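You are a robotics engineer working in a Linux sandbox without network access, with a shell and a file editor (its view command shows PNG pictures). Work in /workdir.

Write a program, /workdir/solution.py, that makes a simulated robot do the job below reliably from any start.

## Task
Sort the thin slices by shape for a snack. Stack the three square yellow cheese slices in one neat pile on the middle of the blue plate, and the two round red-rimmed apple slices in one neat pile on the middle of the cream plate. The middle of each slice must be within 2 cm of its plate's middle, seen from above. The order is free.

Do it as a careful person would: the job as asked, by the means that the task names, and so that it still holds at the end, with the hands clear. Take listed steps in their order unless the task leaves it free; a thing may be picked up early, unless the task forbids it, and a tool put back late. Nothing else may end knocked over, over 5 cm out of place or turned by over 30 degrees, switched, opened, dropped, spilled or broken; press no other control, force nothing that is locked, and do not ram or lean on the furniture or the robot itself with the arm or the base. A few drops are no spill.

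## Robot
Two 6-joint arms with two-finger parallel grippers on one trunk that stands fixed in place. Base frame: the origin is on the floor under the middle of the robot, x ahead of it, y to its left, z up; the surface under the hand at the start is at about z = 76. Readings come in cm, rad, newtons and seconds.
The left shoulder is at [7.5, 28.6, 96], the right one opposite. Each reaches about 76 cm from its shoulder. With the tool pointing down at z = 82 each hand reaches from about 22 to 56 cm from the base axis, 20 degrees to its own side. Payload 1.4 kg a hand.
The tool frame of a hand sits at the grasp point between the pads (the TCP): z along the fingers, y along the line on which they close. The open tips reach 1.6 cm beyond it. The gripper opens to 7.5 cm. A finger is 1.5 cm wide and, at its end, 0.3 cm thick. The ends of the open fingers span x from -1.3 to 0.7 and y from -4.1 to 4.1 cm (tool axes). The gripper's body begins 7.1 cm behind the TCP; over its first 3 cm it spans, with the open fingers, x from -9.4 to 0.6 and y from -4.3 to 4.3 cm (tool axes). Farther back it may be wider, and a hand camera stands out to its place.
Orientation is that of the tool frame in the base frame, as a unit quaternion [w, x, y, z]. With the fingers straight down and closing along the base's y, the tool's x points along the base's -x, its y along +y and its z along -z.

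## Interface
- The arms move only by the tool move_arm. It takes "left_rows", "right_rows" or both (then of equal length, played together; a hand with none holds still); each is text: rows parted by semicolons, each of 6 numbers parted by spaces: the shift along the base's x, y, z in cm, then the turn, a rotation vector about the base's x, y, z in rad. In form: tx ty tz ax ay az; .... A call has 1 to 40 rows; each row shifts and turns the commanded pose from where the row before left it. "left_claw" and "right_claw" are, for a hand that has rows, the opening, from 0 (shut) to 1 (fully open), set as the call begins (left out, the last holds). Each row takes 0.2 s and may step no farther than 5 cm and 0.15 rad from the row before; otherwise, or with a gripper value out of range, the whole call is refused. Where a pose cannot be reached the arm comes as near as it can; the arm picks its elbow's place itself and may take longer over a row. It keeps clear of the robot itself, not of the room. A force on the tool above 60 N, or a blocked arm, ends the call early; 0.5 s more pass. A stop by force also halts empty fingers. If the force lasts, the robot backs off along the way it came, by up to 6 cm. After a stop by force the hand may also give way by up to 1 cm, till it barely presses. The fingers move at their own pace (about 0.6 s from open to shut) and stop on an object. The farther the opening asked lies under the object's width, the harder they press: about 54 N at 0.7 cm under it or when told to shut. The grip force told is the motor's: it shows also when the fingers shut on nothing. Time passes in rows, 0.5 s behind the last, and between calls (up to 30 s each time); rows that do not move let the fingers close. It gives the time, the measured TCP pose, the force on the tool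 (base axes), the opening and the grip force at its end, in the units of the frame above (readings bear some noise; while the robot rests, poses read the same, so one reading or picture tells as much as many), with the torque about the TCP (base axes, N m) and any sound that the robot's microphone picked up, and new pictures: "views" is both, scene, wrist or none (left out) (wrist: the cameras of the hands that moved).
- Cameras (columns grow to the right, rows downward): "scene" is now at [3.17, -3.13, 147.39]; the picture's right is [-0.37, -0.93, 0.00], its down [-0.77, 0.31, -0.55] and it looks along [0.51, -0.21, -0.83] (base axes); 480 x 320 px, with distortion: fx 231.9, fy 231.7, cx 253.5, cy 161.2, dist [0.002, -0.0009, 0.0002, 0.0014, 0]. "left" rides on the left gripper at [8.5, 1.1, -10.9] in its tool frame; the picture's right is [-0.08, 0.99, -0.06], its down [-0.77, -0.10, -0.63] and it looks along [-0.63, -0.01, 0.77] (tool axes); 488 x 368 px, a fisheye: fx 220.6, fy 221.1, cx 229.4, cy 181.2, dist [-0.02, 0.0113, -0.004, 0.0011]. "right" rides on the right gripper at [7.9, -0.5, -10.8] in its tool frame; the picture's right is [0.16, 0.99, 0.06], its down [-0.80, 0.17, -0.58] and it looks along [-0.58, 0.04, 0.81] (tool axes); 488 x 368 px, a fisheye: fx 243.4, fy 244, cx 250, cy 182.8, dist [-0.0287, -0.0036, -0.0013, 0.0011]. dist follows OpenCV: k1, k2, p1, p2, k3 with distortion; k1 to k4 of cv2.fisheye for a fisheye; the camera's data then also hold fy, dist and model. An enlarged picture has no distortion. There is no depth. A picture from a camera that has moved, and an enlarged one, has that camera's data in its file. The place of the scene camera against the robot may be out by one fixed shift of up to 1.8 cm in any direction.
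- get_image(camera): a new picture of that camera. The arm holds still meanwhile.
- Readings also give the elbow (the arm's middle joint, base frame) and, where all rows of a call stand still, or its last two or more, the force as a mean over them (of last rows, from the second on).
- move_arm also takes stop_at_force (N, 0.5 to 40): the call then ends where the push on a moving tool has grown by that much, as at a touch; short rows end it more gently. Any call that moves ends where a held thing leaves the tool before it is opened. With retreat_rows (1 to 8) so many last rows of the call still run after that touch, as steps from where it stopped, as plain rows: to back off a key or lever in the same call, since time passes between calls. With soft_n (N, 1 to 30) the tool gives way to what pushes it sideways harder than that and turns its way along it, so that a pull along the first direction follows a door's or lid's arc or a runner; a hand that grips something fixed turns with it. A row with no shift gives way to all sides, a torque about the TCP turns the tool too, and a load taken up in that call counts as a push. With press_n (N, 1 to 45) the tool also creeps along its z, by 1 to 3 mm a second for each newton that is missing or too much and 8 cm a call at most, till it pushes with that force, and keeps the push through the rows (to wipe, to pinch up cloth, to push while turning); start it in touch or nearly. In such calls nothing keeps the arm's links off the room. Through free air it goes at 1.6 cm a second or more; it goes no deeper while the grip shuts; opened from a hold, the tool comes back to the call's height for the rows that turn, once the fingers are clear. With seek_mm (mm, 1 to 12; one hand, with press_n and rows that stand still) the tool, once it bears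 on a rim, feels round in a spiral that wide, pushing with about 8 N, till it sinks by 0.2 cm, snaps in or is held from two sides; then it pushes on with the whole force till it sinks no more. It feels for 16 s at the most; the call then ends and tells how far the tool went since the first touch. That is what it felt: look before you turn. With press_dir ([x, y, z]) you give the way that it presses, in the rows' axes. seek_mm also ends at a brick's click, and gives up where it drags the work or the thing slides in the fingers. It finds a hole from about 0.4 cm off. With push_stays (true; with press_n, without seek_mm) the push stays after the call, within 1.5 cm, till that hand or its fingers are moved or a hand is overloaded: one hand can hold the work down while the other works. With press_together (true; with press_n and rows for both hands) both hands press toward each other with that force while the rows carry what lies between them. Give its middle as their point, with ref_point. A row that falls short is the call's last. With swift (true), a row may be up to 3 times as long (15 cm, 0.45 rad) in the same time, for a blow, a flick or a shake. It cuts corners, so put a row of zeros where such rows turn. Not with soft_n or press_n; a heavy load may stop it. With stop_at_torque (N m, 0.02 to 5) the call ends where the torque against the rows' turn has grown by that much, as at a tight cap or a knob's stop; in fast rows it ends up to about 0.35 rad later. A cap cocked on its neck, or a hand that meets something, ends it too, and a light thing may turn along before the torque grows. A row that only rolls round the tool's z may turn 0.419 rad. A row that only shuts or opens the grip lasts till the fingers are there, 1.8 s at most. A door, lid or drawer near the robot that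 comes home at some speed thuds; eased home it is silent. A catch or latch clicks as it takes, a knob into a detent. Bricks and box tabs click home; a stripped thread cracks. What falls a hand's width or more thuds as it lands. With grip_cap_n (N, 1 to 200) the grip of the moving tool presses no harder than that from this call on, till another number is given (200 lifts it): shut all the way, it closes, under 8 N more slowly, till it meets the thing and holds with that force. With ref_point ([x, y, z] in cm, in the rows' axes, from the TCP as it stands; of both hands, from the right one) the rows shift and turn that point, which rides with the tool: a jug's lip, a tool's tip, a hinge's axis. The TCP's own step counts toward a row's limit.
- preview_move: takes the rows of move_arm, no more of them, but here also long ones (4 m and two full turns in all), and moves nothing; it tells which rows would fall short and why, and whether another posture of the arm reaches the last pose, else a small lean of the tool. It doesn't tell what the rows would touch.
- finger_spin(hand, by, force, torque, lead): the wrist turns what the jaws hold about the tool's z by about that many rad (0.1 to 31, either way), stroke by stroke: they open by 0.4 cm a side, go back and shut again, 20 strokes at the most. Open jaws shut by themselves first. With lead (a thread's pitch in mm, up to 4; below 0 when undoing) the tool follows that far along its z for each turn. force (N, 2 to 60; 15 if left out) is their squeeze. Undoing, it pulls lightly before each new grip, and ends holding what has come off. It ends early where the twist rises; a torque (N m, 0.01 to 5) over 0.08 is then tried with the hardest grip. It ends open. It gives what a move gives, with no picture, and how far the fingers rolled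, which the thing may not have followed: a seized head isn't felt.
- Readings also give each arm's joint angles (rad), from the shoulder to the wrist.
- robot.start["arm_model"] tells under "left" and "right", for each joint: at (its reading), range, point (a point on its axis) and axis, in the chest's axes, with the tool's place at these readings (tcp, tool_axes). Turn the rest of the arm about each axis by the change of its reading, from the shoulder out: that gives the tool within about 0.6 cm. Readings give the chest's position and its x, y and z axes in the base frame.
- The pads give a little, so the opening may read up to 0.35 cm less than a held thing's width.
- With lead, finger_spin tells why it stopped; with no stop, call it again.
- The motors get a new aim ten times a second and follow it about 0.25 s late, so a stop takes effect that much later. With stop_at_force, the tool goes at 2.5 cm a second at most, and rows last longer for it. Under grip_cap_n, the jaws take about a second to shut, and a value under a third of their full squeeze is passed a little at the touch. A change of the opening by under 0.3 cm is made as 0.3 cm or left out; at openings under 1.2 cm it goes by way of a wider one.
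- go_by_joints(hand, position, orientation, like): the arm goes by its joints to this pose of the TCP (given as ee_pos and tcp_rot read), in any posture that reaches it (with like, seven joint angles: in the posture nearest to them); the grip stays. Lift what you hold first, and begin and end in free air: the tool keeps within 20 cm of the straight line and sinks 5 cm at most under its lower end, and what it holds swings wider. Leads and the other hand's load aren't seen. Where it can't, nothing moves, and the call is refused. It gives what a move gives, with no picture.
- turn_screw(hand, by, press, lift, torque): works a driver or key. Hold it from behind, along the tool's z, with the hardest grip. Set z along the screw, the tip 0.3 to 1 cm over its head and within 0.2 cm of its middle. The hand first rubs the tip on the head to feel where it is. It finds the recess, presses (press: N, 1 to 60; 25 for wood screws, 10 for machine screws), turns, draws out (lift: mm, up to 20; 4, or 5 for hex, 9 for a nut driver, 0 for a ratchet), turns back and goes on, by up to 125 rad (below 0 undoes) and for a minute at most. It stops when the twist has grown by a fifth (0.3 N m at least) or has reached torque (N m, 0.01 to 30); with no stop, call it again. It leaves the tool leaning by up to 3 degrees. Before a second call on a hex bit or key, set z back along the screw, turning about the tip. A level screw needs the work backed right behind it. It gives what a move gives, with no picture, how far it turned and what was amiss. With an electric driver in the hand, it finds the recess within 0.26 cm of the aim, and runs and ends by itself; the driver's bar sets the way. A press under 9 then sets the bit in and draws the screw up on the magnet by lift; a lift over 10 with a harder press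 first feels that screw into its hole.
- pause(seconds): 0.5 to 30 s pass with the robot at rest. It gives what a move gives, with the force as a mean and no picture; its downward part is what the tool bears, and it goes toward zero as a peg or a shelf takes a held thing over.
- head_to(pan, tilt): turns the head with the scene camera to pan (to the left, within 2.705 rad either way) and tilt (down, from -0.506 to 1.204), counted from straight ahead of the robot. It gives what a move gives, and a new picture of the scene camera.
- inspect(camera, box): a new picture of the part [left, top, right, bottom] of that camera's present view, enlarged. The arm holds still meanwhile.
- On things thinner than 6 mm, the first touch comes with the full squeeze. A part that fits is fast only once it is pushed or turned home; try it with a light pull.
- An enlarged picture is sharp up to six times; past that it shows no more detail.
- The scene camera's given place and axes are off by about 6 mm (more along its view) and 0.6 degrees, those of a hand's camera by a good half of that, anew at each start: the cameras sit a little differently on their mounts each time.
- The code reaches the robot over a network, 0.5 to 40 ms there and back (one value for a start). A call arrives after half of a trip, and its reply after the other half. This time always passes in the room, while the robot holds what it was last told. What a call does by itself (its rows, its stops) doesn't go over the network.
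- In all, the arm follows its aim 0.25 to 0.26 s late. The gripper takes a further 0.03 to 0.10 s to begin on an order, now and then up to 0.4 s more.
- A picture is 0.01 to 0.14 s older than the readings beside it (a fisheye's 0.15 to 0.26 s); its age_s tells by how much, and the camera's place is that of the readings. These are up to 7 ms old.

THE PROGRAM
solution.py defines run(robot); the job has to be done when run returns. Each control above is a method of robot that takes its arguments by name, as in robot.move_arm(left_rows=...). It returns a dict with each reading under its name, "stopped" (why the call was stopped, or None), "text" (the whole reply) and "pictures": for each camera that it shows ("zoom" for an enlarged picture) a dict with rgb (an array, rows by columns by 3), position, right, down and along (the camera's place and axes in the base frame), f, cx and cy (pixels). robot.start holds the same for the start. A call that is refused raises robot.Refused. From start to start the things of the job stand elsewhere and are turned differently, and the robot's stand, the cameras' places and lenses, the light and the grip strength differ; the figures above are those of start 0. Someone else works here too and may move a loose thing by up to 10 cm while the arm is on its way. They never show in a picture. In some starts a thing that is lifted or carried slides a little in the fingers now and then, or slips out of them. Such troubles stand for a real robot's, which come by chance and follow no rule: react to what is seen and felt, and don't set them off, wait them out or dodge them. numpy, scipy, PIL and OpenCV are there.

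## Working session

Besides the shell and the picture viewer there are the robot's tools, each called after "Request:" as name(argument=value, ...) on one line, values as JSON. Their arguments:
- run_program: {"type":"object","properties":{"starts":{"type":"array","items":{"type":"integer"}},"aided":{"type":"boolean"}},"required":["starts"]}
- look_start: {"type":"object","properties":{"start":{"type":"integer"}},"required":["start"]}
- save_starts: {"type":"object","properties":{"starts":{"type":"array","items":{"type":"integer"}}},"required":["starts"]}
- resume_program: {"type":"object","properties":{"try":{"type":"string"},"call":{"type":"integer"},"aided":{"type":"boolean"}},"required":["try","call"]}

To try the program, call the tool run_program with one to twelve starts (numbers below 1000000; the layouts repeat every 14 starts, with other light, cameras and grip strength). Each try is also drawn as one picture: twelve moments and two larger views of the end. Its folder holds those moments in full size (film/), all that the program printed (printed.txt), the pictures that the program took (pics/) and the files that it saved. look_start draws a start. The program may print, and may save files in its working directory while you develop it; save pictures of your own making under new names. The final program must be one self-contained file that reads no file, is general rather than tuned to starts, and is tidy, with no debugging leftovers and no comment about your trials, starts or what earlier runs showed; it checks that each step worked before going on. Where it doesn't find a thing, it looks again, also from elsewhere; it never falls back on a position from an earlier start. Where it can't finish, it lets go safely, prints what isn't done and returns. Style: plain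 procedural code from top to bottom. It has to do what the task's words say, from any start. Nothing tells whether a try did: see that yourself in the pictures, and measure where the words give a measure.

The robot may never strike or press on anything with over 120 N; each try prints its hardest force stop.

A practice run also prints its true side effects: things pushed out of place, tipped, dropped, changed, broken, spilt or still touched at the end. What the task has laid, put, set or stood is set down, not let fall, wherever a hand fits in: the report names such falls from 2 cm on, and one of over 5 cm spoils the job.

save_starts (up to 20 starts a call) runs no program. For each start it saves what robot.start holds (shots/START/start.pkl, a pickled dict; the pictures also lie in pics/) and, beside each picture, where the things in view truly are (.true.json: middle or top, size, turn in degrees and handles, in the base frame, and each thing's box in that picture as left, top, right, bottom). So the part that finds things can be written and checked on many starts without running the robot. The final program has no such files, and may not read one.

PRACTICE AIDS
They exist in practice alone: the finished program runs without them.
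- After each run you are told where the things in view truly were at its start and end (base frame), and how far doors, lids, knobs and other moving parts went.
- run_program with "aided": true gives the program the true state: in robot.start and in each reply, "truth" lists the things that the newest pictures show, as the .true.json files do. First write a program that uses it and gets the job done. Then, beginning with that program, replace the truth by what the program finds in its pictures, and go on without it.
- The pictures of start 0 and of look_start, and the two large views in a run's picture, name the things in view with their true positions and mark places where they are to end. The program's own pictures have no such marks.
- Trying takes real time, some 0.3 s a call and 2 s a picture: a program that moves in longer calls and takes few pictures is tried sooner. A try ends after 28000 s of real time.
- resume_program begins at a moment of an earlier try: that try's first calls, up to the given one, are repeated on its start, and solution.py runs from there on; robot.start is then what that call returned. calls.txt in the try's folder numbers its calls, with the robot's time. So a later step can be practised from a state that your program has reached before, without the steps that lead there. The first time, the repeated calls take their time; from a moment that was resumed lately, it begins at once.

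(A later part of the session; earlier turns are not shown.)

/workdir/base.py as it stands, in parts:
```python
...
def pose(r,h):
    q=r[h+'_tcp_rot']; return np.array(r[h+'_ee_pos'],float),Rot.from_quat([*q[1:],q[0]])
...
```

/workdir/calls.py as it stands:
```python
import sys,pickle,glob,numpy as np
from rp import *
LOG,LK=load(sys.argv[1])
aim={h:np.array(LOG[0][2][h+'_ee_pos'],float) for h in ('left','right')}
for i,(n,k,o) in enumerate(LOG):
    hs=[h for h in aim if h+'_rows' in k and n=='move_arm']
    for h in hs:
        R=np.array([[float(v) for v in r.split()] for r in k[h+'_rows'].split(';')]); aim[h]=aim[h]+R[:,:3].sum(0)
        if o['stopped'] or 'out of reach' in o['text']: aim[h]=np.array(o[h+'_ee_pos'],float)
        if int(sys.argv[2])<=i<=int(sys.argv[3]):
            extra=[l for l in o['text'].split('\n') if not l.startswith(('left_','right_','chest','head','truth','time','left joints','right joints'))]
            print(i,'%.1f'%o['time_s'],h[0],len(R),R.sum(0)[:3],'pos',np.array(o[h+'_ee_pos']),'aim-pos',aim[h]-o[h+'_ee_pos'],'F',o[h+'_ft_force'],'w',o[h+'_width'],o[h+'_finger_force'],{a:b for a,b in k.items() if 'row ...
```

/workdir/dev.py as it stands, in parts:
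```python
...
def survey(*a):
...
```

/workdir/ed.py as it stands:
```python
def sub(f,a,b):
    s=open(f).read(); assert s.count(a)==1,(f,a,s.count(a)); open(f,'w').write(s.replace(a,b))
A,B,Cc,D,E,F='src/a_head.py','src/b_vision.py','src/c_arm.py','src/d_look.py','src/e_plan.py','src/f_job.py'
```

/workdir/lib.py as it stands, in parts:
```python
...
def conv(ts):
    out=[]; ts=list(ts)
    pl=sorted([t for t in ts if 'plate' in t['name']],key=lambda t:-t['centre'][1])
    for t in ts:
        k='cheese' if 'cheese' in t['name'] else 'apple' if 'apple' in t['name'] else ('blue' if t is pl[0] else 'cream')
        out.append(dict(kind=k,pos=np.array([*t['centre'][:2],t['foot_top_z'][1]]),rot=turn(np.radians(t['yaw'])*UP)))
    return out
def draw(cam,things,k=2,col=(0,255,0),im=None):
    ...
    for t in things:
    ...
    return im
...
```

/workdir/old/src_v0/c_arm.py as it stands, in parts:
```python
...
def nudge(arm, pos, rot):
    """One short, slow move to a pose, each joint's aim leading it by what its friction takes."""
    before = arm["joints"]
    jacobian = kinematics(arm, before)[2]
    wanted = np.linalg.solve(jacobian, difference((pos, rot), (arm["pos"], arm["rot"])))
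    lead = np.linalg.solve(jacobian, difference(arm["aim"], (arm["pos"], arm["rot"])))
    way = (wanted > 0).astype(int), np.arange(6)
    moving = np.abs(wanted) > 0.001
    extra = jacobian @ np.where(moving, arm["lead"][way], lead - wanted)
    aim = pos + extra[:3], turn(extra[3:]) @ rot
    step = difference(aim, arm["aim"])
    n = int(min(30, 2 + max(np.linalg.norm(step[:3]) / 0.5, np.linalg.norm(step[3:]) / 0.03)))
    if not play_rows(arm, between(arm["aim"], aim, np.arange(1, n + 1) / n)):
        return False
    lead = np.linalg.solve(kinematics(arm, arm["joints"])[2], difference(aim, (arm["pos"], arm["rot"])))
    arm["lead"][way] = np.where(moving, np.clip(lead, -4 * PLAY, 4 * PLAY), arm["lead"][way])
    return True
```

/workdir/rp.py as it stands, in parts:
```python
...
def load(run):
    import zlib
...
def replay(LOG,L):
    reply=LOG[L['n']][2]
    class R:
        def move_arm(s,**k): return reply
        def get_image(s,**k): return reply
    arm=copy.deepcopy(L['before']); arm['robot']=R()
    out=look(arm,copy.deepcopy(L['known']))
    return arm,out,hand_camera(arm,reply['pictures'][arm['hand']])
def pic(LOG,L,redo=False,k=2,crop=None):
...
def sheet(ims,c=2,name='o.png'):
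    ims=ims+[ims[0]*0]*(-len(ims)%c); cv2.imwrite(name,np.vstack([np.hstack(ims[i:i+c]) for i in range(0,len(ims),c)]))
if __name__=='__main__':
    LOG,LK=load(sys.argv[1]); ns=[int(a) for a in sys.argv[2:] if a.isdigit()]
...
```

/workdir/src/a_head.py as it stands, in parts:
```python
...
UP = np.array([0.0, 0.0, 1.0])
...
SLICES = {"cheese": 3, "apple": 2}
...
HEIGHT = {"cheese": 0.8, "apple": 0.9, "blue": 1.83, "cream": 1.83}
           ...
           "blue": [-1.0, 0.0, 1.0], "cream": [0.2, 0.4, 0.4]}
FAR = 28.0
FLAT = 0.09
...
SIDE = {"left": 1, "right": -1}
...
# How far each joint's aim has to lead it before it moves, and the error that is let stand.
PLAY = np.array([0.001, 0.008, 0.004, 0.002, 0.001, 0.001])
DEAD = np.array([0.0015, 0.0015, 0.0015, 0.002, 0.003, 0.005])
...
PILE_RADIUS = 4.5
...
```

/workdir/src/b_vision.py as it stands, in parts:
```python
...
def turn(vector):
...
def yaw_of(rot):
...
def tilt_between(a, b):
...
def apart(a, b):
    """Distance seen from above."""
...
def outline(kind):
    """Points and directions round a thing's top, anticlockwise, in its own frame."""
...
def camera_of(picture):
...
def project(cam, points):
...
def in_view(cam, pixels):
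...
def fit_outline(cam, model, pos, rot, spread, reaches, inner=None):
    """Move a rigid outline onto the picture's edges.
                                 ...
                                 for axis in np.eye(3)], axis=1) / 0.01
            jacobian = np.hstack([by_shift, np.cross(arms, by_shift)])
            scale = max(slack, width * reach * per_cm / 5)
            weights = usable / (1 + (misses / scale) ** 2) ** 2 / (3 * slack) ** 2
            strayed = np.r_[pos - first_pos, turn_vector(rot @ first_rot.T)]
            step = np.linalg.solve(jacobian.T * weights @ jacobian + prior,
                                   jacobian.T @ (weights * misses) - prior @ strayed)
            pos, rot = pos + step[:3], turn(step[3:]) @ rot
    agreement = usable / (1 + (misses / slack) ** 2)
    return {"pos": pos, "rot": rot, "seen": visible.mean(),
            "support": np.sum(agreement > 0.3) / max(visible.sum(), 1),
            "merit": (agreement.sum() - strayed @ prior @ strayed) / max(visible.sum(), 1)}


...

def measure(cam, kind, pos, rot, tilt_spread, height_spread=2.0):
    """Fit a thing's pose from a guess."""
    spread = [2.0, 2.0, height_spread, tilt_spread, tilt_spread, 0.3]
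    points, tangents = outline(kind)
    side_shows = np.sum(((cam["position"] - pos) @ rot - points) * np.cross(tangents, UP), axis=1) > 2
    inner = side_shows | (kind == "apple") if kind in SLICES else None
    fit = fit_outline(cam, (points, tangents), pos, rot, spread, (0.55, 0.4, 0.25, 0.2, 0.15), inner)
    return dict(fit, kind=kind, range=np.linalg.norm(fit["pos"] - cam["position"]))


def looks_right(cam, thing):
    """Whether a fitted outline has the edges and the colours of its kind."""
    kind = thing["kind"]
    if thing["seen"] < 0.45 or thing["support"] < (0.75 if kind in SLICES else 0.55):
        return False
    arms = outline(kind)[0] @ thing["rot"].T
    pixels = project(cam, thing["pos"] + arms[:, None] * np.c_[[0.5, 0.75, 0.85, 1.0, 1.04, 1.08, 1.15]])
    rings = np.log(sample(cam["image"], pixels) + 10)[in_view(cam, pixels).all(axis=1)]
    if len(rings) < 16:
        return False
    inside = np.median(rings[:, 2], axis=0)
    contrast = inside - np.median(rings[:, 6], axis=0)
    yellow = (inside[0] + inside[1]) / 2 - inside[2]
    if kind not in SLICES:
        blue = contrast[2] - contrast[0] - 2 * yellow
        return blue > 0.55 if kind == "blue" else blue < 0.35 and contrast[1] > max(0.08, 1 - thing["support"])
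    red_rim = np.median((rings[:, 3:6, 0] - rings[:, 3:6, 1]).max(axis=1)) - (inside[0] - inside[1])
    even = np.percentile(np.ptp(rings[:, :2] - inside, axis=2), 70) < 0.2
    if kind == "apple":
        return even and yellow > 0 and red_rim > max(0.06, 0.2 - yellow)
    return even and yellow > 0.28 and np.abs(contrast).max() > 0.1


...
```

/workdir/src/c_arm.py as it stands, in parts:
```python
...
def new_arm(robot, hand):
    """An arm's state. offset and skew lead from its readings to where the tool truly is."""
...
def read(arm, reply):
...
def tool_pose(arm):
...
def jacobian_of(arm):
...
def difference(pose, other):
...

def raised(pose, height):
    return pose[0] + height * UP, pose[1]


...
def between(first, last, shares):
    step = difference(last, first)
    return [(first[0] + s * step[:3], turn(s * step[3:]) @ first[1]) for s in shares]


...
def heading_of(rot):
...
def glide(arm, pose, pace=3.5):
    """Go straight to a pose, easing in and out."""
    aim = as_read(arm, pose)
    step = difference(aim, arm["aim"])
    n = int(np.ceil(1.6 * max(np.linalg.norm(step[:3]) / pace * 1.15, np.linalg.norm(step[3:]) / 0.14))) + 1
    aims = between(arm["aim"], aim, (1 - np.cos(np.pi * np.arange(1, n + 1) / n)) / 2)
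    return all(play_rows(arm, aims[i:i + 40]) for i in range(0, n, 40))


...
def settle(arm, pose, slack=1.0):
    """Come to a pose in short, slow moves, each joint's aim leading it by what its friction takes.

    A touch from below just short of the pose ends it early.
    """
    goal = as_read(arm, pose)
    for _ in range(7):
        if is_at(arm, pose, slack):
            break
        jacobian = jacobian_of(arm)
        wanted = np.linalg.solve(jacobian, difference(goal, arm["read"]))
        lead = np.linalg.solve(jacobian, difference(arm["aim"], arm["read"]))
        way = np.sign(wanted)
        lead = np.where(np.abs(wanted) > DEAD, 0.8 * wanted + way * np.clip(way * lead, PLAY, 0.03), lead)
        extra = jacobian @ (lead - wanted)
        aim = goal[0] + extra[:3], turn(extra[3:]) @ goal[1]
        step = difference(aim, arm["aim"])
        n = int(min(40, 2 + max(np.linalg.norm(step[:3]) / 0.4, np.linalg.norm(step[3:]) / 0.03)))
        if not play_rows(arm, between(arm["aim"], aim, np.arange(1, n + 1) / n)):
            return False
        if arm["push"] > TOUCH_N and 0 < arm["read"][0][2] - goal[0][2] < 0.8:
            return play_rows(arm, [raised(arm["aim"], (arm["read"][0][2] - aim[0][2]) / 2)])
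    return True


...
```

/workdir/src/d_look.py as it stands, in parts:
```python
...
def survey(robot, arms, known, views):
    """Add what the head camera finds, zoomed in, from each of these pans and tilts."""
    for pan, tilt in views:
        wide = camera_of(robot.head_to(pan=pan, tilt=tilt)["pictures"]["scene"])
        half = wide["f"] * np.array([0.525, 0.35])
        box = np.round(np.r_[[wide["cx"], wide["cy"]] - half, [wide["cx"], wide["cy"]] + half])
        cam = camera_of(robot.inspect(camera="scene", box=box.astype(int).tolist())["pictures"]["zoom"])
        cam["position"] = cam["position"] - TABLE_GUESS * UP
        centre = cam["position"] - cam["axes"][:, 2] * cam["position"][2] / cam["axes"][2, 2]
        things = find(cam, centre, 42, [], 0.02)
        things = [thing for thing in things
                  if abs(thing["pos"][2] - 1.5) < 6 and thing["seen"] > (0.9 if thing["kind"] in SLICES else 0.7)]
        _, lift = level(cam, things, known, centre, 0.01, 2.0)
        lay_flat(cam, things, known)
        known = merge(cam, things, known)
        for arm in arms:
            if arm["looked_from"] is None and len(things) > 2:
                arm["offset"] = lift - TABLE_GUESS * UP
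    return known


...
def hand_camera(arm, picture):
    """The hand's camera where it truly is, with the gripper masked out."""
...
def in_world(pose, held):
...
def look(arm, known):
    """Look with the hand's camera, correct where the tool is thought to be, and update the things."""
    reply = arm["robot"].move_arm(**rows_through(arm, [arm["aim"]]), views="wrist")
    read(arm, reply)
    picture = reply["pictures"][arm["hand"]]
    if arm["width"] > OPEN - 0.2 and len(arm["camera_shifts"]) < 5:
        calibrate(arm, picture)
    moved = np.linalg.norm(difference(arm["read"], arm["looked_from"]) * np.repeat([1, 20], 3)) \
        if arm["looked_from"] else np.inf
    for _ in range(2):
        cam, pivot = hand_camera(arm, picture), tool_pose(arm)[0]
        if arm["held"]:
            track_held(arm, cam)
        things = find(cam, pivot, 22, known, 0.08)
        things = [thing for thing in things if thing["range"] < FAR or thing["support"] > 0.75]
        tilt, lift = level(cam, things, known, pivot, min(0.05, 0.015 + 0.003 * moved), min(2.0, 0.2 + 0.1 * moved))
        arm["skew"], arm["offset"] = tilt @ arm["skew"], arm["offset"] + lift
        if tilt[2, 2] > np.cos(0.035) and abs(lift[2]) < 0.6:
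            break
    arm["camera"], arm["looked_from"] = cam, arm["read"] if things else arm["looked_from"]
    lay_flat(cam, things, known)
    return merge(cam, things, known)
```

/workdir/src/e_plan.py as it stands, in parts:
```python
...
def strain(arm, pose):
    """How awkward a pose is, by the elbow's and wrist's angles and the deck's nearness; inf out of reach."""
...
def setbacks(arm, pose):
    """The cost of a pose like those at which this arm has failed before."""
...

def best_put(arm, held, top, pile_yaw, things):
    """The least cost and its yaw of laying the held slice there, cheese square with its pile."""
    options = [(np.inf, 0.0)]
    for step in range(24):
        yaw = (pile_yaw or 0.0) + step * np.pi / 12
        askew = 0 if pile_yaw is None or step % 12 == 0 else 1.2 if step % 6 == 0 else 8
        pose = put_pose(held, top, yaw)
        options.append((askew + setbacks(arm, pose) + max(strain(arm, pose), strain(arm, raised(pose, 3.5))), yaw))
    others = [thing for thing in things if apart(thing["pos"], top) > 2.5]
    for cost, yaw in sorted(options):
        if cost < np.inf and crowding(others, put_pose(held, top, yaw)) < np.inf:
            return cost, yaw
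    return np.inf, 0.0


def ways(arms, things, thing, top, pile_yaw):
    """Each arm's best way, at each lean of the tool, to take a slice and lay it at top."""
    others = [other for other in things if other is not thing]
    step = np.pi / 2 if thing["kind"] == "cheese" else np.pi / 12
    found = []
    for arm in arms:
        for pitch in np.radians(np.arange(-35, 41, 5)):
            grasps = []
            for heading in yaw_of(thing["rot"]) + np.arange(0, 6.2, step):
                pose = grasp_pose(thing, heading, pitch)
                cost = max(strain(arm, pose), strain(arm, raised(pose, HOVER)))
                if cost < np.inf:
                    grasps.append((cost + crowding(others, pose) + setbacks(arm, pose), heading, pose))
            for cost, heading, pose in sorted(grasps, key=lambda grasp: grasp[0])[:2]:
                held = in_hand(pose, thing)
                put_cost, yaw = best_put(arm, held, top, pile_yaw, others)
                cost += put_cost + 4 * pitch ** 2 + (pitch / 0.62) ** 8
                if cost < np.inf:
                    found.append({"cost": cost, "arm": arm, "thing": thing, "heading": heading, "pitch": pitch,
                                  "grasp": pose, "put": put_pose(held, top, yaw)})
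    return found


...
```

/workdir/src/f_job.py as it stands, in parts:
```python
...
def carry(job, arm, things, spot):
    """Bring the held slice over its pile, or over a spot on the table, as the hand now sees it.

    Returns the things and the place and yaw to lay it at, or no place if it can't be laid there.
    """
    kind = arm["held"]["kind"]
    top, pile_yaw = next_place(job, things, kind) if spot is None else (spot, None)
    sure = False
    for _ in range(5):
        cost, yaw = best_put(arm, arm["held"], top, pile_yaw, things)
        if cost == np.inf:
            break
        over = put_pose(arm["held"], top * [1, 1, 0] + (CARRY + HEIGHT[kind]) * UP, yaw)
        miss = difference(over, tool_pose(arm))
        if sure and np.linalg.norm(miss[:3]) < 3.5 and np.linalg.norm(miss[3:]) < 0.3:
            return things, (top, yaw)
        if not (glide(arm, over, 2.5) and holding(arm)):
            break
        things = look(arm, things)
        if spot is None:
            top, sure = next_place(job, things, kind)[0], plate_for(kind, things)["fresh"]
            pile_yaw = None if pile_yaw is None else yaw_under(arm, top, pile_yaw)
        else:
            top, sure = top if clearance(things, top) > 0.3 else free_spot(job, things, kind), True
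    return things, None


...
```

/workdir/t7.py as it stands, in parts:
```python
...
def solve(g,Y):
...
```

```bash
cd /workdir && python3 - <<'E'
from ed import *
sub(Cc,'''    read(arm, reply)
    whole = not reply["stopped"] and "out of reach" not in reply["text"]
    arm["aim"] = aims[-1] if whole else arm["read"]
    return whole
''','''    before = arm["joints"]
    read(arm, reply)
    whole = not reply["stopped"] and "out of reach" not in reply["text"]
    aim, jacobian, moved = aims[-1] if whole else arm["read"], jacobian_of(arm), arm["joints"] - before
    # The aim itself can't be read, but the joints that moved rest about their play behind it.
    excess = np.linalg.solve(jacobian, difference(aim, arm["read"])) - PLAY * np.sign(moved)
    arm["aim"] = shifted(aim, -0.2 * jacobian @ (excess * (np.abs(moved) > 0.003)))
    return whole
''')
sub(Cc,'''def raised(pose''','''def shifted(pose, step):
    return pose[0] + step[:3], turn(step[3:]) @ pose[1]


def raised(pose''')
sub(Cc,'''    step = difference(last, first)
    return [(first[0] + s * step[:3], turn(s * step[3:]) @ first[1]) for s in shares]
''','''    return [shifted(first, share * difference(last, first)) for share in shares]
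''')
sub(Cc,'''        extra = jacobian @ (lead - wanted)
        aim = goal[0] + extra[:3], turn(extra[3:]) @ goal[1]
''','''        aim = shifted(goal, jacobian @ (lead - wanted))
''')
sub(A,'[0.001, 0.008, 0.004, 0.002, 0.001, 0.001]','[0.001, 0.009, 0.004, 0.002, 0.002, 0.001]')
sub(E,'apart(thing["pos"], top) > 2.5]','apart(thing["pos"], top) > PILE_RADIUS]')
E
cat > roll.py <<'E'
from rp import *
out=[]
for run in sys.argv[1:]:
  LOG,LK=load(run)
  class R: start=LOG[0][2]
  arms={h:new_arm(R,h) for h in SIDE}
  for i,(n,k,o) in enumerate(LOG):
    for h,arm in arms.items():
        if n=='move_arm' and h+'_rows' in k:
            read(arm,o); pos,rot=arm['read']
            wrist = pos + rot @ [-4.4, 0, -16.65] - arm["chest"] - [6, 30 * SIDE[arm["hand"]], 0]
            plane = turn(np.arctan2(wrist[1], wrist[0]) * UP); wrist, rot = wrist @ plane, plane.T @ rot
            lean = np.arctan2(rot[0, 2], -rot[2, 2]); front = np.array([np.cos(lean), 0, np.sin(lean)])
            roll = np.arctan2(front @ rot[:, 1], -front @ rot[:, 0])
            if abs(arm['joints'][5])>1.3: out.append((round(roll,1),round(arm['joints'][5],1),h))
print(sorted(set((float(a),float(b),h[0]) for a,b,h in out)))
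E
python3 roll.py 016_start5 016_start4; python3 calls.py 016_start5 272 275 | cut -c1-150; python3 - <<'E'
import sys; sys.path.insert(0,'/workdir')
from rp import *
LOG,LK=load('016_start5'); k=LOG[274][1]['right_rows']; R=np.array([r.split() for r in k.split(';')],float); print(len(R),R.sum(0))
E
```

```text
[(1.3, 1.3, 'r'), (2.0, 2.0, 'r')]
272 320.2 r 28 [26.75 -0.86 -0.06] pos [50.58 -8.07 82.03] aim-pos [ 0.2   0.05 -0.34] F [-13.1, -2.4, 0.8] w 6.08 6.0  
273 320.9 r 1 [0. 0. 0.] pos [50.6  -8.06 82.05] aim-pos [ 0.18  0.04 -0.36] F [-7.6, -2.1, 0.5] w 6.08 5.8 {'views': 'wrist'} 
274 324.4 r 37 [ 0.34  0.38 -0.1 ] pos [50.69 -8.23 81.13] aim-pos [0. 0. 0.] F [4.6, -0.1, 0.1] w 6.08 6.1  ['right hand out of reach, approached as 
275 329.1 r 21 [-16.62   8.22   0.46] pos [34.3   0.13 82.29] aim-pos [-0.23 -0.14 -0.7 ] F [3.0, 0.9, 1.3] w 6.08 5.6  
37 [ 0.34  0.38 -0.1   0.11  0.03 -3.14]
```

```bash
cd /workdir && python3 - <<'E'
from ed import *
sub(Cc,'''    return [shifted(first, share * difference(last, first)) for share in shares]
''','''    """Poses on the way from first to last; the heading never swings round by the back."""
    swing = (heading_of(last[1]) - heading_of(first[1])) * np.eye(6)[5]
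    step = difference(shifted(last, -swing), first)
    return [shifted(shifted(first, share * step), share * swing) for share in shares]
''')
sub(Cc,'''    step = difference(aim, arm["aim"])
    n = int(np.ceil(1.6 *''','''    step = 10 * difference(between(arm["aim"], aim, [0.1])[0], arm["aim"])
    n = int(np.ceil(1.6 *''')
sub(E,'def best_put(arm, held, top, pile_yaw, things):','def best_put(arm, start, held, top, pile_yaw, things):')
sub(E,'''        options.append((askew + setbacks(arm, pose) + max(strain(arm, pose), strain(arm, raised(pose, 3.5))), yaw))
''','''        cost = askew + setbacks(arm, pose) + 0.1 * abs(heading_of(pose[1]) - heading_of(start[1]))
        options.append((cost + max(strain(arm, pose), strain(arm, raised(pose, 3.5))), yaw))
''')
sub(E,'best_put(arm, held, top, pile_yaw, others)','best_put(arm, pose, held, top, pile_yaw, others)')
sub(F,'best_put(arm, arm["held"], top,','best_put(arm, tool_pose(arm), arm["held"], top,')
E
cat > ev.py <<'E'
# replay looks and surveys against truth
from rp import *
import lib,collections
from multiprocessing import Pool
cv2.setNumThreads(1)
def tr(reply):
    out=[]
    for t in reply.get('truth',[]):
        k='cheese' if 'cheese' in t['name'] else 'apple' if 'apple' in t['name'] else 'plate'
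        out.append(dict(kind=k,pos=np.array([*t['centre'][:2],t['foot_top_z'][1]]),rot=turn(np.radians(t['yaw'])*UP),foot=t['foot_top_z'][0],tilt=t['tilt']))
    return out
def one(run):
    LOG,LK=load(run); z=min(t['foot'] for t in tr(LOG[0][2])); ev=[]
    def judge(tag,n,cam,T,out,heldpos=None):
        for t in T: t['pos'][2]-=z
        if heldpos is not None: T=[t for t in T if t['kind']=='plate' or np.linalg.norm(t['pos']-heldpos)>1.6]
        tops=[t for t in T if t['kind']=='plate' or not any(o['kind']!='plate' and apart(o['pos'],t['pos'])<3 and o['pos'][2]>t['pos'][2] for o in T)]
        hit=set()
        for f in out:
            k=f['kind'] if f['kind'] in SLICES else 'plate'
            c=[(apart(t['pos'],f['pos']),i) for i,t in enumerate(tops) if t['kind']==k]
            if not c or min(c)[0]>(3 if f['range']<FAR else 6): ev.append((tag,'false',f['kind'],run,n,f['support'])); continue
            t=tops[min(c)[1]]; hit.add(min(c)[1])
            if tag=='head' or (f['range']<23 and f['seen']>.8):
                if k=='cheese' and abs(np.sin(yaw_of(t['rot'])-yaw_of(f['rot'])))>.5: ev.append((tag,'yaw',k,run,n,f['pos'][2]-t['pos'][2]))
                else: ev.append((tag,'ok',f['kind']+('-pile' if k!='plate' and t['pos'][2]>1.1 else ''),run,n,f['pos'][2]-(t['pos'][2] if k!='plate' else 1.83)))
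        for i,t in enumerate(tops):
            if i in hit: continue
            P=t['pos']+outline('blue' if t['kind']=='plate' else t['kind'])[0]@t['rot'].T
            if in_view(cam,project(cam,P)).mean()>(.97 if t['kind']!='plate' else .75) and (tag=='head' or (np.linalg.norm(t['pos']-cam['position'])<22 and (heldpos is None or t['kind']=='plate'))): ev.append((tag,'miss',t['kind'],run,n,t['pos'][2]))
    held=None
    for L in LK:
        if L['before']['held'] and 'shown' in L['before']['held'] and held: L['before']['held']=held
        else: p0=L['before']['held'] and L['before']['held']['pos']
        arm,out,cam=replay(LOG,L); held=arm['held']
        if held: ev.append(('held','ok' if np.linalg.norm(held['pos']-p0)<.45 else 'drift',held['kind'],run,L['n'],np.linalg.norm(held['pos']-p0)))
        judge('hand',L['n'],cam,tr(LOG[L['n']][2]),[t for t in out if t['fresh']],in_world(tool_pose(arm),held)['pos'] if held else None)
    for i,(n,k,o) in enumerate(LOG):
        if n=='inspect':
            class R:
                head_to=lambda **k: LOG[i-1][2]
                inspect=lambda **k: o
            cam=camera_of(o['pictures']['zoom']); cam['position']=cam['position']-z*UP
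            judge('head',i,cam,tr(o),survey(R,[],[],[(0,0)]))
    return ev
if __name__=='__main__':
    runs=[d[5:] for a in sys.argv[1:] for d in sorted(glob.glob(f'runs/{a}*'))]
    with Pool(2) as p: E=sum(p.map(one,runs,1),[])
    G=collections.defaultdict(list)
    for e in E: G[e[:3]].append(e[3:])
    for k in sorted(G):
        v=np.array([e[2] for e in G[k]])
        print(k,len(v),'mean %.2f sd %.2f min %.2f max %.2f'%(v.mean(),v.std(),v.min(),v.max()) if k[1]=='ok' else ' '.join('%s:%d(%.2f)'%(e[0].replace('_start','/'),e[1],e[2]) for e in G[k][:22]))
E
time OMP_NUM_THREADS=1 python3 ev.py 016
```

```text
('hand', 'false', 'cheese') 7 016/3:149(1.00) 016/3:229(0.76) 016/4:200(0.76) 016/4:204(0.87) 016/7:231(0.92) 016/7:237(0.78) 016/7:262(0.84)
('hand', 'false', 'cream') 2 016/4:99(0.78) 016/4:238(0.81)
('hand', 'ok', 'apple') 64 mean 0.00 sd 0.06 min -0.11 max 0.26
('hand', 'ok', 'apple-pile') 8 mean -0.09 sd 0.04 min -0.17 max -0.04
('hand', 'ok', 'blue') 28 mean -0.01 sd 0.03 min -0.07 max 0.03
('hand', 'ok', 'cheese') 61 mean 0.00 sd 0.07 min -0.31 max 0.18
('hand', 'ok', 'cheese-pile') 15 mean 0.10 sd 0.11 min -0.05 max 0.32
('hand', 'ok', 'cream') 21 mean -0.03 sd 0.03 min -0.10 max 0.03
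('head', 'ok', 'apple') 31 mean -0.00 sd 0.00 min -0.00 max 0.00
('head', 'ok', 'apple-pile') 23 mean 0.05 sd 0.44 min -0.30 max 0.60
('head', 'ok', 'blue') 33 mean 0.00 sd 0.00 min 0.00 max 0.00
('head', 'ok', 'cheese') 47 mean -0.00 sd 0.00 min -0.00 max 0.00
('head', 'ok', 'cheese-pile') 24 mean -0.17 sd 0.65 min -0.90 max 0.70
('head', 'ok', 'cream') 34 mean 0.00 sd 0.00 min 0.00 max 0.00
('head', 'yaw', 'cheese') 4 016/4:244(-0.10) 016/4:246(-0.10) 016/4:250(-0.10) 016/7:111(0.70)
('held', 'drift', 'apple') 2 016/4:116(0.63) 016/4:125(0.63)
('held', 'drift', 'cheese') 5 016/3:264(0.45) 016/3:268(0.45) 016/4:226(0.97) 016/4:229(1.01) 016/4:232(1.00)
('held', 'ok', 'apple') 37 mean 0.09 sd 0.10 min 0.00 max 0.35
('held', 'ok', 'cheese') 39 mean 0.08 sd 0.08 min 0.00 max 0.29
real	1m19.439s
user	2m25.058s
sys	0m0.598s
```

```bash
cd /workdir && cp -r src old/src_v3 && python3 - <<'E'
from ed import *
sub(B,'''    agreement = usable / (1 + (misses / slack) ** 2)
    return {"pos": pos, "rot": rot, "seen": visible.mean(),
            "support": np.sum(agreement > 0.3) / max(visible.sum(), 1),
''','''    agreement = usable / (1 + (misses / slack) ** 2)
    return {"pos": pos, "rot": rot, "seen": visible.mean(), "on_edge": agreement > 0.3, "visible": visible,
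            "support": np.sum(agreement > 0.3) / max(visible.sum(), 1),
''')
s=open(B).read()
a=s.index('def measure('); b=s.index('def looks_right(')
s=s[:a]+'''def measure(cam, kind, pos, rot, tilt_spread, height_spread=2.0):
    """Fit a thing's pose from a guess.

    Top and sides of cheese may have one shade, so the lower edges of the sides in view count as well.
    """
    spread = [2.0, 2.0, height_spread, tilt_spread, tilt_spread, 0.3]
    points, tangents = outline(kind)
    facing = np.sum(((cam["position"] - pos) @ rot - points) * np.cross(tangents, UP), axis=1) > 2
    sides = facing & (kind == "cheese")
    model = np.vstack([points, points[sides] - HEIGHT[kind] * UP]), np.vstack([tangents, tangents[sides]])
    inner = np.r_[sides | (kind == "apple"), ~sides[sides]] if kind in SLICES else None
    fit = fit_outline(cam, model, pos, rot, spread, (0.55, 0.4, 0.25, 0.2, 0.15), inner)
    place = np.r_[:len(points), np.flatnonzero(sides)]
    support = len(set(place[fit["on_edge"]])) / max(len(set(place[fit["visible"]])), 1)
    return dict(fit, kind=kind, support=support, range=np.linalg.norm(fit["pos"] - cam["position"]))


'''+s[b:]
open(B,'w').write(s)
E
time OMP_NUM_THREADS=1 python3 ev.py 016; python3 rp.py 016_start4 108 116 200 238 redo full
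```

```text
('hand', 'false', 'cheese') 8 016/3:149(1.00) 016/4:200(0.77) 016/4:204(0.81) 016/4:253(0.80) 016/5:478(0.75) 016/7:7(0.89) 016/7:237(0.79) 016/7:249(0.76)
('hand', 'false', 'cream') 2 016/4:99(0.78) 016/4:238(0.81)
('hand', 'ok', 'apple') 64 mean -0.00 sd 0.05 min -0.12 max 0.17
('hand', 'ok', 'apple-pile') 8 mean -0.09 sd 0.04 min -0.17 max -0.04
('hand', 'ok', 'blue') 26 mean -0.01 sd 0.03 min -0.07 max 0.03
('hand', 'ok', 'cheese') 59 mean -0.01 sd 0.07 min -0.31 max 0.10
('hand', 'ok', 'cheese-pile') 15 mean 0.09 sd 0.11 min -0.08 max 0.34
('hand', 'ok', 'cream') 21 mean -0.03 sd 0.03 min -0.10 max 0.03
('hand', 'yaw', 'cheese') 2 016/4:187(0.22) 016/4:204(-0.48)
('head', 'false', 'cheese') 1 016/4:250(0.77)
('head', 'ok', 'apple') 31 mean -0.00 sd 0.00 min -0.00 max 0.00
('head', 'ok', 'apple-pile') 23 mean 0.05 sd 0.44 min -0.30 max 0.60
('head', 'ok', 'blue') 33 mean 0.00 sd 0.00 min 0.00 max 0.00
('head', 'ok', 'cheese') 47 mean -0.00 sd 0.00 min -0.00 max 0.00
('head', 'ok', 'cheese-pile') 20 mean -0.14 sd 0.64 min -0.90 max 0.70
('head', 'ok', 'cream') 34 mean 0.00 sd 0.00 min 0.00 max 0.00
('head', 'yaw', 'cheese') 7 016/3:146(0.70) 016/4:244(-0.10) 016/4:246(-0.10) 016/7:111(0.70) 016/7:166(-0.10) 016/7:228(-0.90) 016/7:303(-0.90)
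('held', 'drift', 'apple') 2 016/4:116(0.63) 016/4:125(0.63)
('held', 'drift', 'cheese') 3 016/4:232(0.74) 016/4:278(0.47) 016/4:282(0.47)
('held', 'ok', 'apple') 37 mean 0.09 sd 0.10 min 0.00 max 0.35
('held', 'ok', 'cheese') 41 mean 0.09 sd 0.10 min 0.00 max 0.35
real	1m22.338s
user	2m31.419s
sys	0m0.606s
```

View /workdir/o.png

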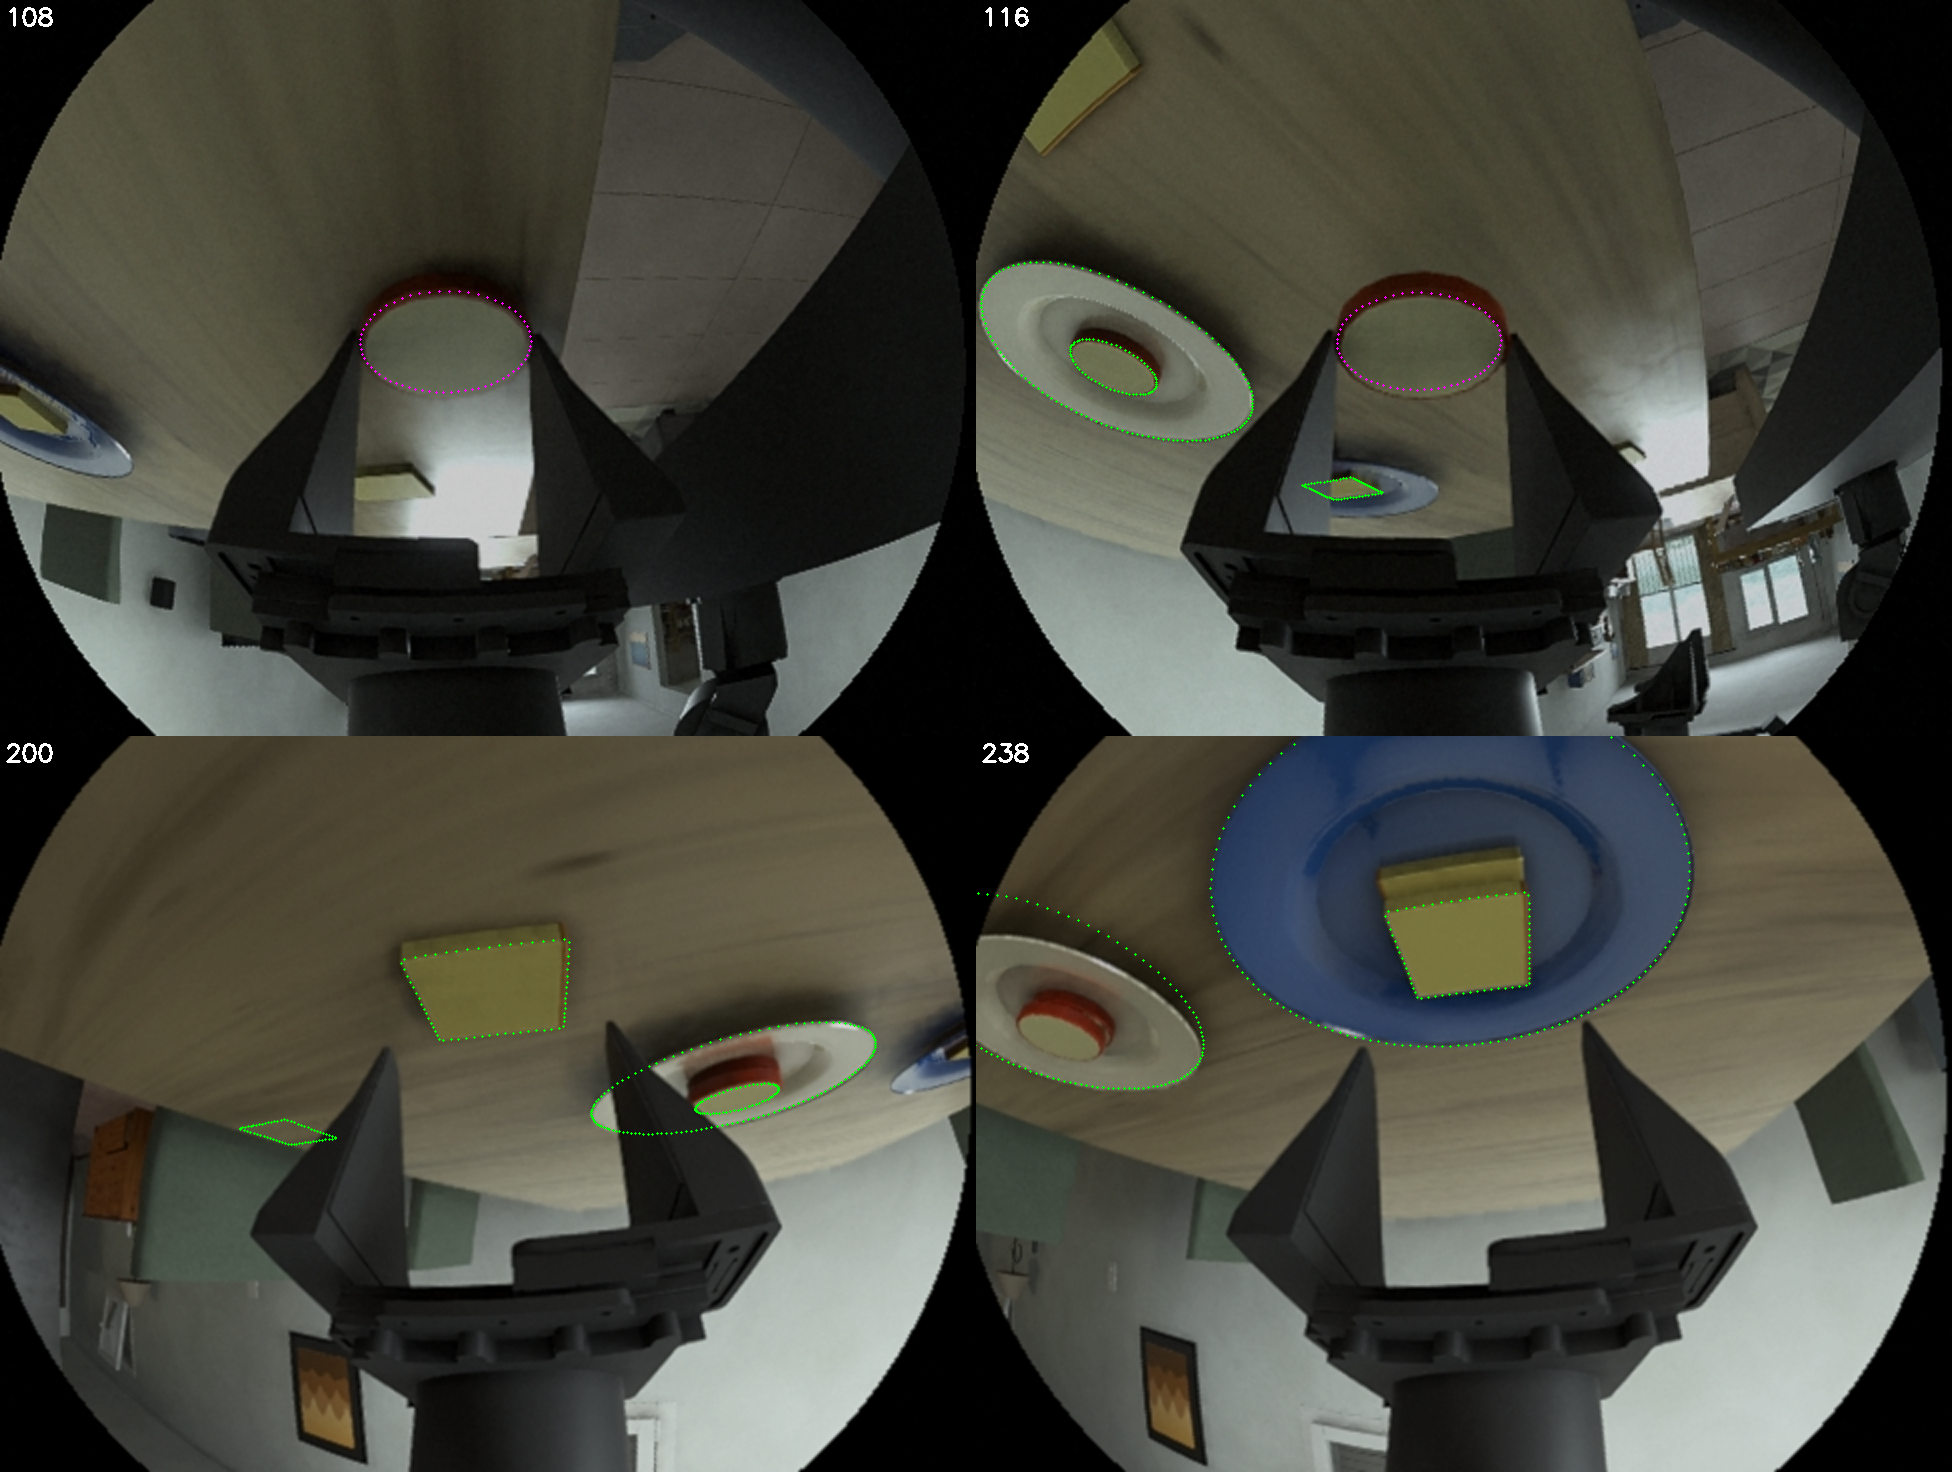

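```bash
cd /workdir && cat > mk_cheese.py <<'E'
from ev import *
S=[]
for d in [d for a in sys.argv[1:] for d in sorted(glob.glob(f'runs/{a}*'))]:
    LOG,LK=load(d[5:])
    for L in LK:
        if L['before']['held']: continue
        T=[t for t in tr(LOG[L['n']][2]) if t['kind']=='cheese']; arm=L['after']
        for f in L['out']:
            if f['fresh'] and f['kind']=='cheese' and f['range']<22 and f['seen']>.9:
                c=[t for t in T if apart(t['pos'],f['pos'])<3.5]
                if not c: continue
                t=max(c,key=lambda t:t['pos'][2])
                if abs(np.sin(yaw_of(t['rot'])-yaw_of(f['rot'])))>.5: print('wrong in log',d,L['n']); continue
                cam=hand_camera(arm,LOG[L['n']][2]['pictures'][arm['hand']]); cam.pop('image'); cam['blocked']=cam['blocked'].astype(np.uint8)
                S.append((d[5:].replace('_start','/'),L['n'],cam,f,len(c)))
pickle.dump(S,open('/tmp/cheese.pkl','wb')); print(len(S))
E
python3 mk_cheese.py 010 016
cat > evc.py <<'E'
from lib import *
import lib
G=lib.__dict__
S=pickle.load(open('/tmp/cheese.pkl','rb'))
def ev(**k):
    G.update(k); R=[]
    for run,n,cam,f,cnt in S:
        cam=dict(cam,image=cv2.GaussianBlur(cam["rgb"].astype(np.float32), (0, 0), 0.6),blocked=cam['blocked'].astype(np.float32))
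        ray=f['pos']-cam['position']; e=np.cross(np.cross(ray,UP),ray); e/=np.linalg.norm(e)
        g=[(f['pos'],f['rot'])]+[(f['pos']+a*ray+b*e,f['rot']@turn(y*UP)) for a,b in((0,0),(-.1,-.3),(.1,.3),(0,-.3),(0,.3)) for y in (0,np.pi/2)][1:]
        F=[measure(cam,'cheese',*x,.08) for x in g]
        bad=[x for x in F[1:] if (np.linalg.norm(x['pos']-F[0]['pos'])>.6 or abs(np.sin(yaw_of(x['rot'])-yaw_of(f['rot'])))>.5) and looks_right(cam,x)]
        R.append((F[0]['merit']-max([x['merit'] for x in bad],default=0),F[0]['support'],run,n,cnt))
    R.sort(); m=np.array([r[0] for r in R])
    print(k,'margin pct',np.percentile(m,[0,3,10,25,50]),'support',np.percentile([r[1] for r in R],[0,3,10,50]),' '.join('%s:%d/%d'%r[2:] for r in R[:6]))
if __name__=='__main__': ev()
E
python3 - <<'E'
from ed import *
sub(B,'sides = facing & (kind == "cheese")\n    model = np.vstack([points, points[sides] - HEIGHT[kind] * UP]), np.vstack([tangents, tangents[sides]])\n    inner = np.r_[sides |','sides = facing & (kind == "cheese") & BOX\n    model = np.vstack([points, points[sides] - HEIGHT[kind] * UP]), np.vstack([tangents, tangents[sides]])\n    inner = np.r_[facing |')
sub(B,'"merit": (agreement.sum() - strayed','"merit": (np.sum(usable / (1 + (misses / slack / SH) ** 2) * strength / (strength + SW)) - strayed')
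sub(A,'FAR = 28.0','BOX=True;SW=0;SH=1\nFAR = 28.0')
E
cat > t12.py <<'E'
from evc import *
for b in (False,True):
    for sw in (1e-3,4,10):
        for sh in (1,.5): ev(BOX=b,SW=sw,SH=sh)
E
time python3 t12.py
```

```text
117
{'BOX': False, 'SW': 0.001, 'SH': 1} margin pct [-0.09  0.02  0.07  0.11  0.17] support [0.77 0.88 0.9  1.  ] 016/3:65/1 016/3:62/1 016/5:60/1 016/4:44/1 016/5:65/1 016/5:71/1
{'BOX': False, 'SW': 0.001, 'SH': 0.5} margin pct [-0.13 -0.02  0.05  0.13  0.19] support [0.77 0.88 0.9  1.  ] 016/3:65/1 016/3:62/1 010/4:13/1 010/4:10/1 016/5:60/1 016/4:44/1
{'BOX': False, 'SW': 4, 'SH': 1} margin pct [-0.09  0.02  0.04  0.09  0.16] support [0.77 0.88 0.9  1.  ] 016/3:65/1 016/3:62/1 016/5:65/1 016/5:71/1 010/2:13/1 016/3:256/1
{'BOX': False, 'SW': 4, 'SH': 0.5} margin pct [-0.12 -0.01  0.04  0.11  0.16] support [0.77 0.88 0.9  1.  ] 016/3:65/1 016/3:62/1 010/4:13/1 010/4:10/1 016/4:192/1 016/5:190/1
{'BOX': False, 'SW': 10, 'SH': 1} margin pct [-0.09 -0.    0.03  0.07  0.14] support [0.77 0.88 0.9  1.  ] 016/3:65/1 016/5:65/1 016/3:62/1 016/5:71/1 010/4:13/1 016/3:256/1
{'BOX': False, 'SW': 10, 'SH': 0.5} margin pct [-0.11 -0.02  0.02  0.09  0.14] support [0.77 0.88 0.9  1.  ] 016/3:65/1 016/3:62/1 010/4:13/1 010/4:10/1 016/5:65/1 016/4:192/1
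{'BOX': True, 'SW': 0.001, 'SH': 1} margin pct [-0.09 -0.04  0.05  0.09  0.16] support [0.83 0.89 0.92 1.  ] 016/3:65/1 016/4:204/1 016/3:50/1 016/4:192/1 016/3:62/1 016/4:211/1
{'BOX': True, 'SW': 0.001, 'SH': 0.5} margin pct [-0.15 -0.09 -0.    0.05  0.15] support [0.83 0.89 0.92 1.  ] 016/3:50/1 016/3:65/1 016/4:204/1 016/4:211/1 016/4:192/1 016/3:62/1
{'BOX': True, 'SW': 4, 'SH': 1} margin pct [-0.09 -0.04  0.04  0.09  0.15] support [0.83 0.89 0.92 1.  ] 016/3:65/1 016/3:50/1 016/4:204/1 016/3:62/1 016/4:192/1 016/4:211/1
{'BOX': True, 'SW': 4, 'SH': 0.5} margin pct [-0.14 -0.06  0.01  0.07  0.13] support [0.83 0.89 0.92 1.  ] 016/3:50/1 016/3:65/1 016/4:204/1 016/4:211/1 016/3:62/1 016/4:192/1
{'BOX': True, 'SW': 10, 'SH': 1} margin pct [-0.09 -0.02  0.03  0.09  0.13] support [0.83 0.89 0.92 1.  ] 016/3:65/1 016/3:50/1 016/3:62/1 016/4:204/1 016/4:192/1 016/4:211/1
{'BOX': True, 'SW': 10, 'SH': 0.5} margin pct [-0.12 -0.05  0.01  0.06  0.12] support [0.83 0.89 0.92 1.  ] 016/3:50/1 016/3:65/1 016/3:62/1 016/4:204/1 016/4:211/1 016/4:192/1
real	1m24.218s
user	1m22.909s
sys	0m1.218s
```

```bash
cd /workdir && cat > t13.py <<'E'
from evc import *
import sys
ims=[]
for run,n,cam,f,cnt in S:
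    if '%s:%d'%(run,n) not in sys.argv: continue
    cam=dict(cam,image=cv2.GaussianBlur(cam["rgb"].astype(np.float32), (0, 0), 0.6),blocked=cam['blocked'].astype(np.float32))
    ray=f['pos']-cam['position']; e=np.cross(np.cross(ray,UP),ray); e/=np.linalg.norm(e)
    g=[(f['pos'],f['rot'])]+[(f['pos']+a*ray+b*e,f['rot']@turn(y*UP)) for a,b in((0,0),(-.1,-.3),(.1,.3),(0,-.3),(0,.3)) for y in (0,np.pi/2)][1:]
    F=[measure(cam,'cheese',*x,.08) for x in g]
    bad=[x for x in F[1:] if (np.linalg.norm(x['pos']-F[0]['pos'])>.6 or abs(np.sin(yaw_of(x['rot'])-yaw_of(f['rot'])))>.5) and looks_right(cam,x)]
    if not bad: continue
    w=max(bad,key=lambda x:x['merit'])
    if F[0]['merit']-w['merit']>.03: continue
    k=5; im=cv2.resize(np.clip(cam['rgb'][:,:,::-1]*1.5,0,255).astype(np.uint8),None,fx=k,fy=k,interpolation=cv2.INTER_CUBIC)
    draw(cam,[F[0]],k,(0,255,0),im); draw(cam,[w],k,(0,0,255),im); x,y=(project(cam,f['pos'])*k).astype(int)
    im=cv2.getRectSubPix(im,(600,480),(float(x),float(y))); cv2.putText(im,'%s:%d %.2f %.2f'%(run,n,F[0]['merit'],w['merit']),(5,25),0,.8,(255,255,255),2); ims.append(im)
    print(run,n,w['pos']-F[0]['pos'],np.degrees(yaw_of(w['rot'])-yaw_of(F[0]['rot'])),np.degrees(tilt_between(w['rot'],F[0]['rot'])))
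from rp import sheet
sheet(ims,3)
E
python3 t13.py 016/3:65 016/4:204 016/3:50 016/4:192 016/3:62 016/4:211
```

```text
016/3 50 [-0.47  0.73 -2.17] -270.02754475055247 1.759788900367421
016/3 62 [-0.4  -0.87  0.81] -270.1277188420264 0.7491667661831358
016/3 65 [-0.38 -0.88  0.8 ] -270.16601971253976 0.7713963838996407
016/4 192 [-0.15  0.32  0.  ] -269.0377324813076 1.5621108207620578
016/4 204 [ 0.75 -0.23 -0.65] -269.8415956886943 4.959976402972452
016/4 211 [ 0.86 -0.29 -0.55] -272.11906587190737 4.875231029578473/workdir/src/b_vision.py:158: RuntimeWarning: invalid value encountered in divide
  "merit": (np.sum(usable / (1 + (misses / slack / SH) ** 2) * strength / (strength + SW)) - strayed @ prior @ strayed) / max(visible.sum(), 1)}
```

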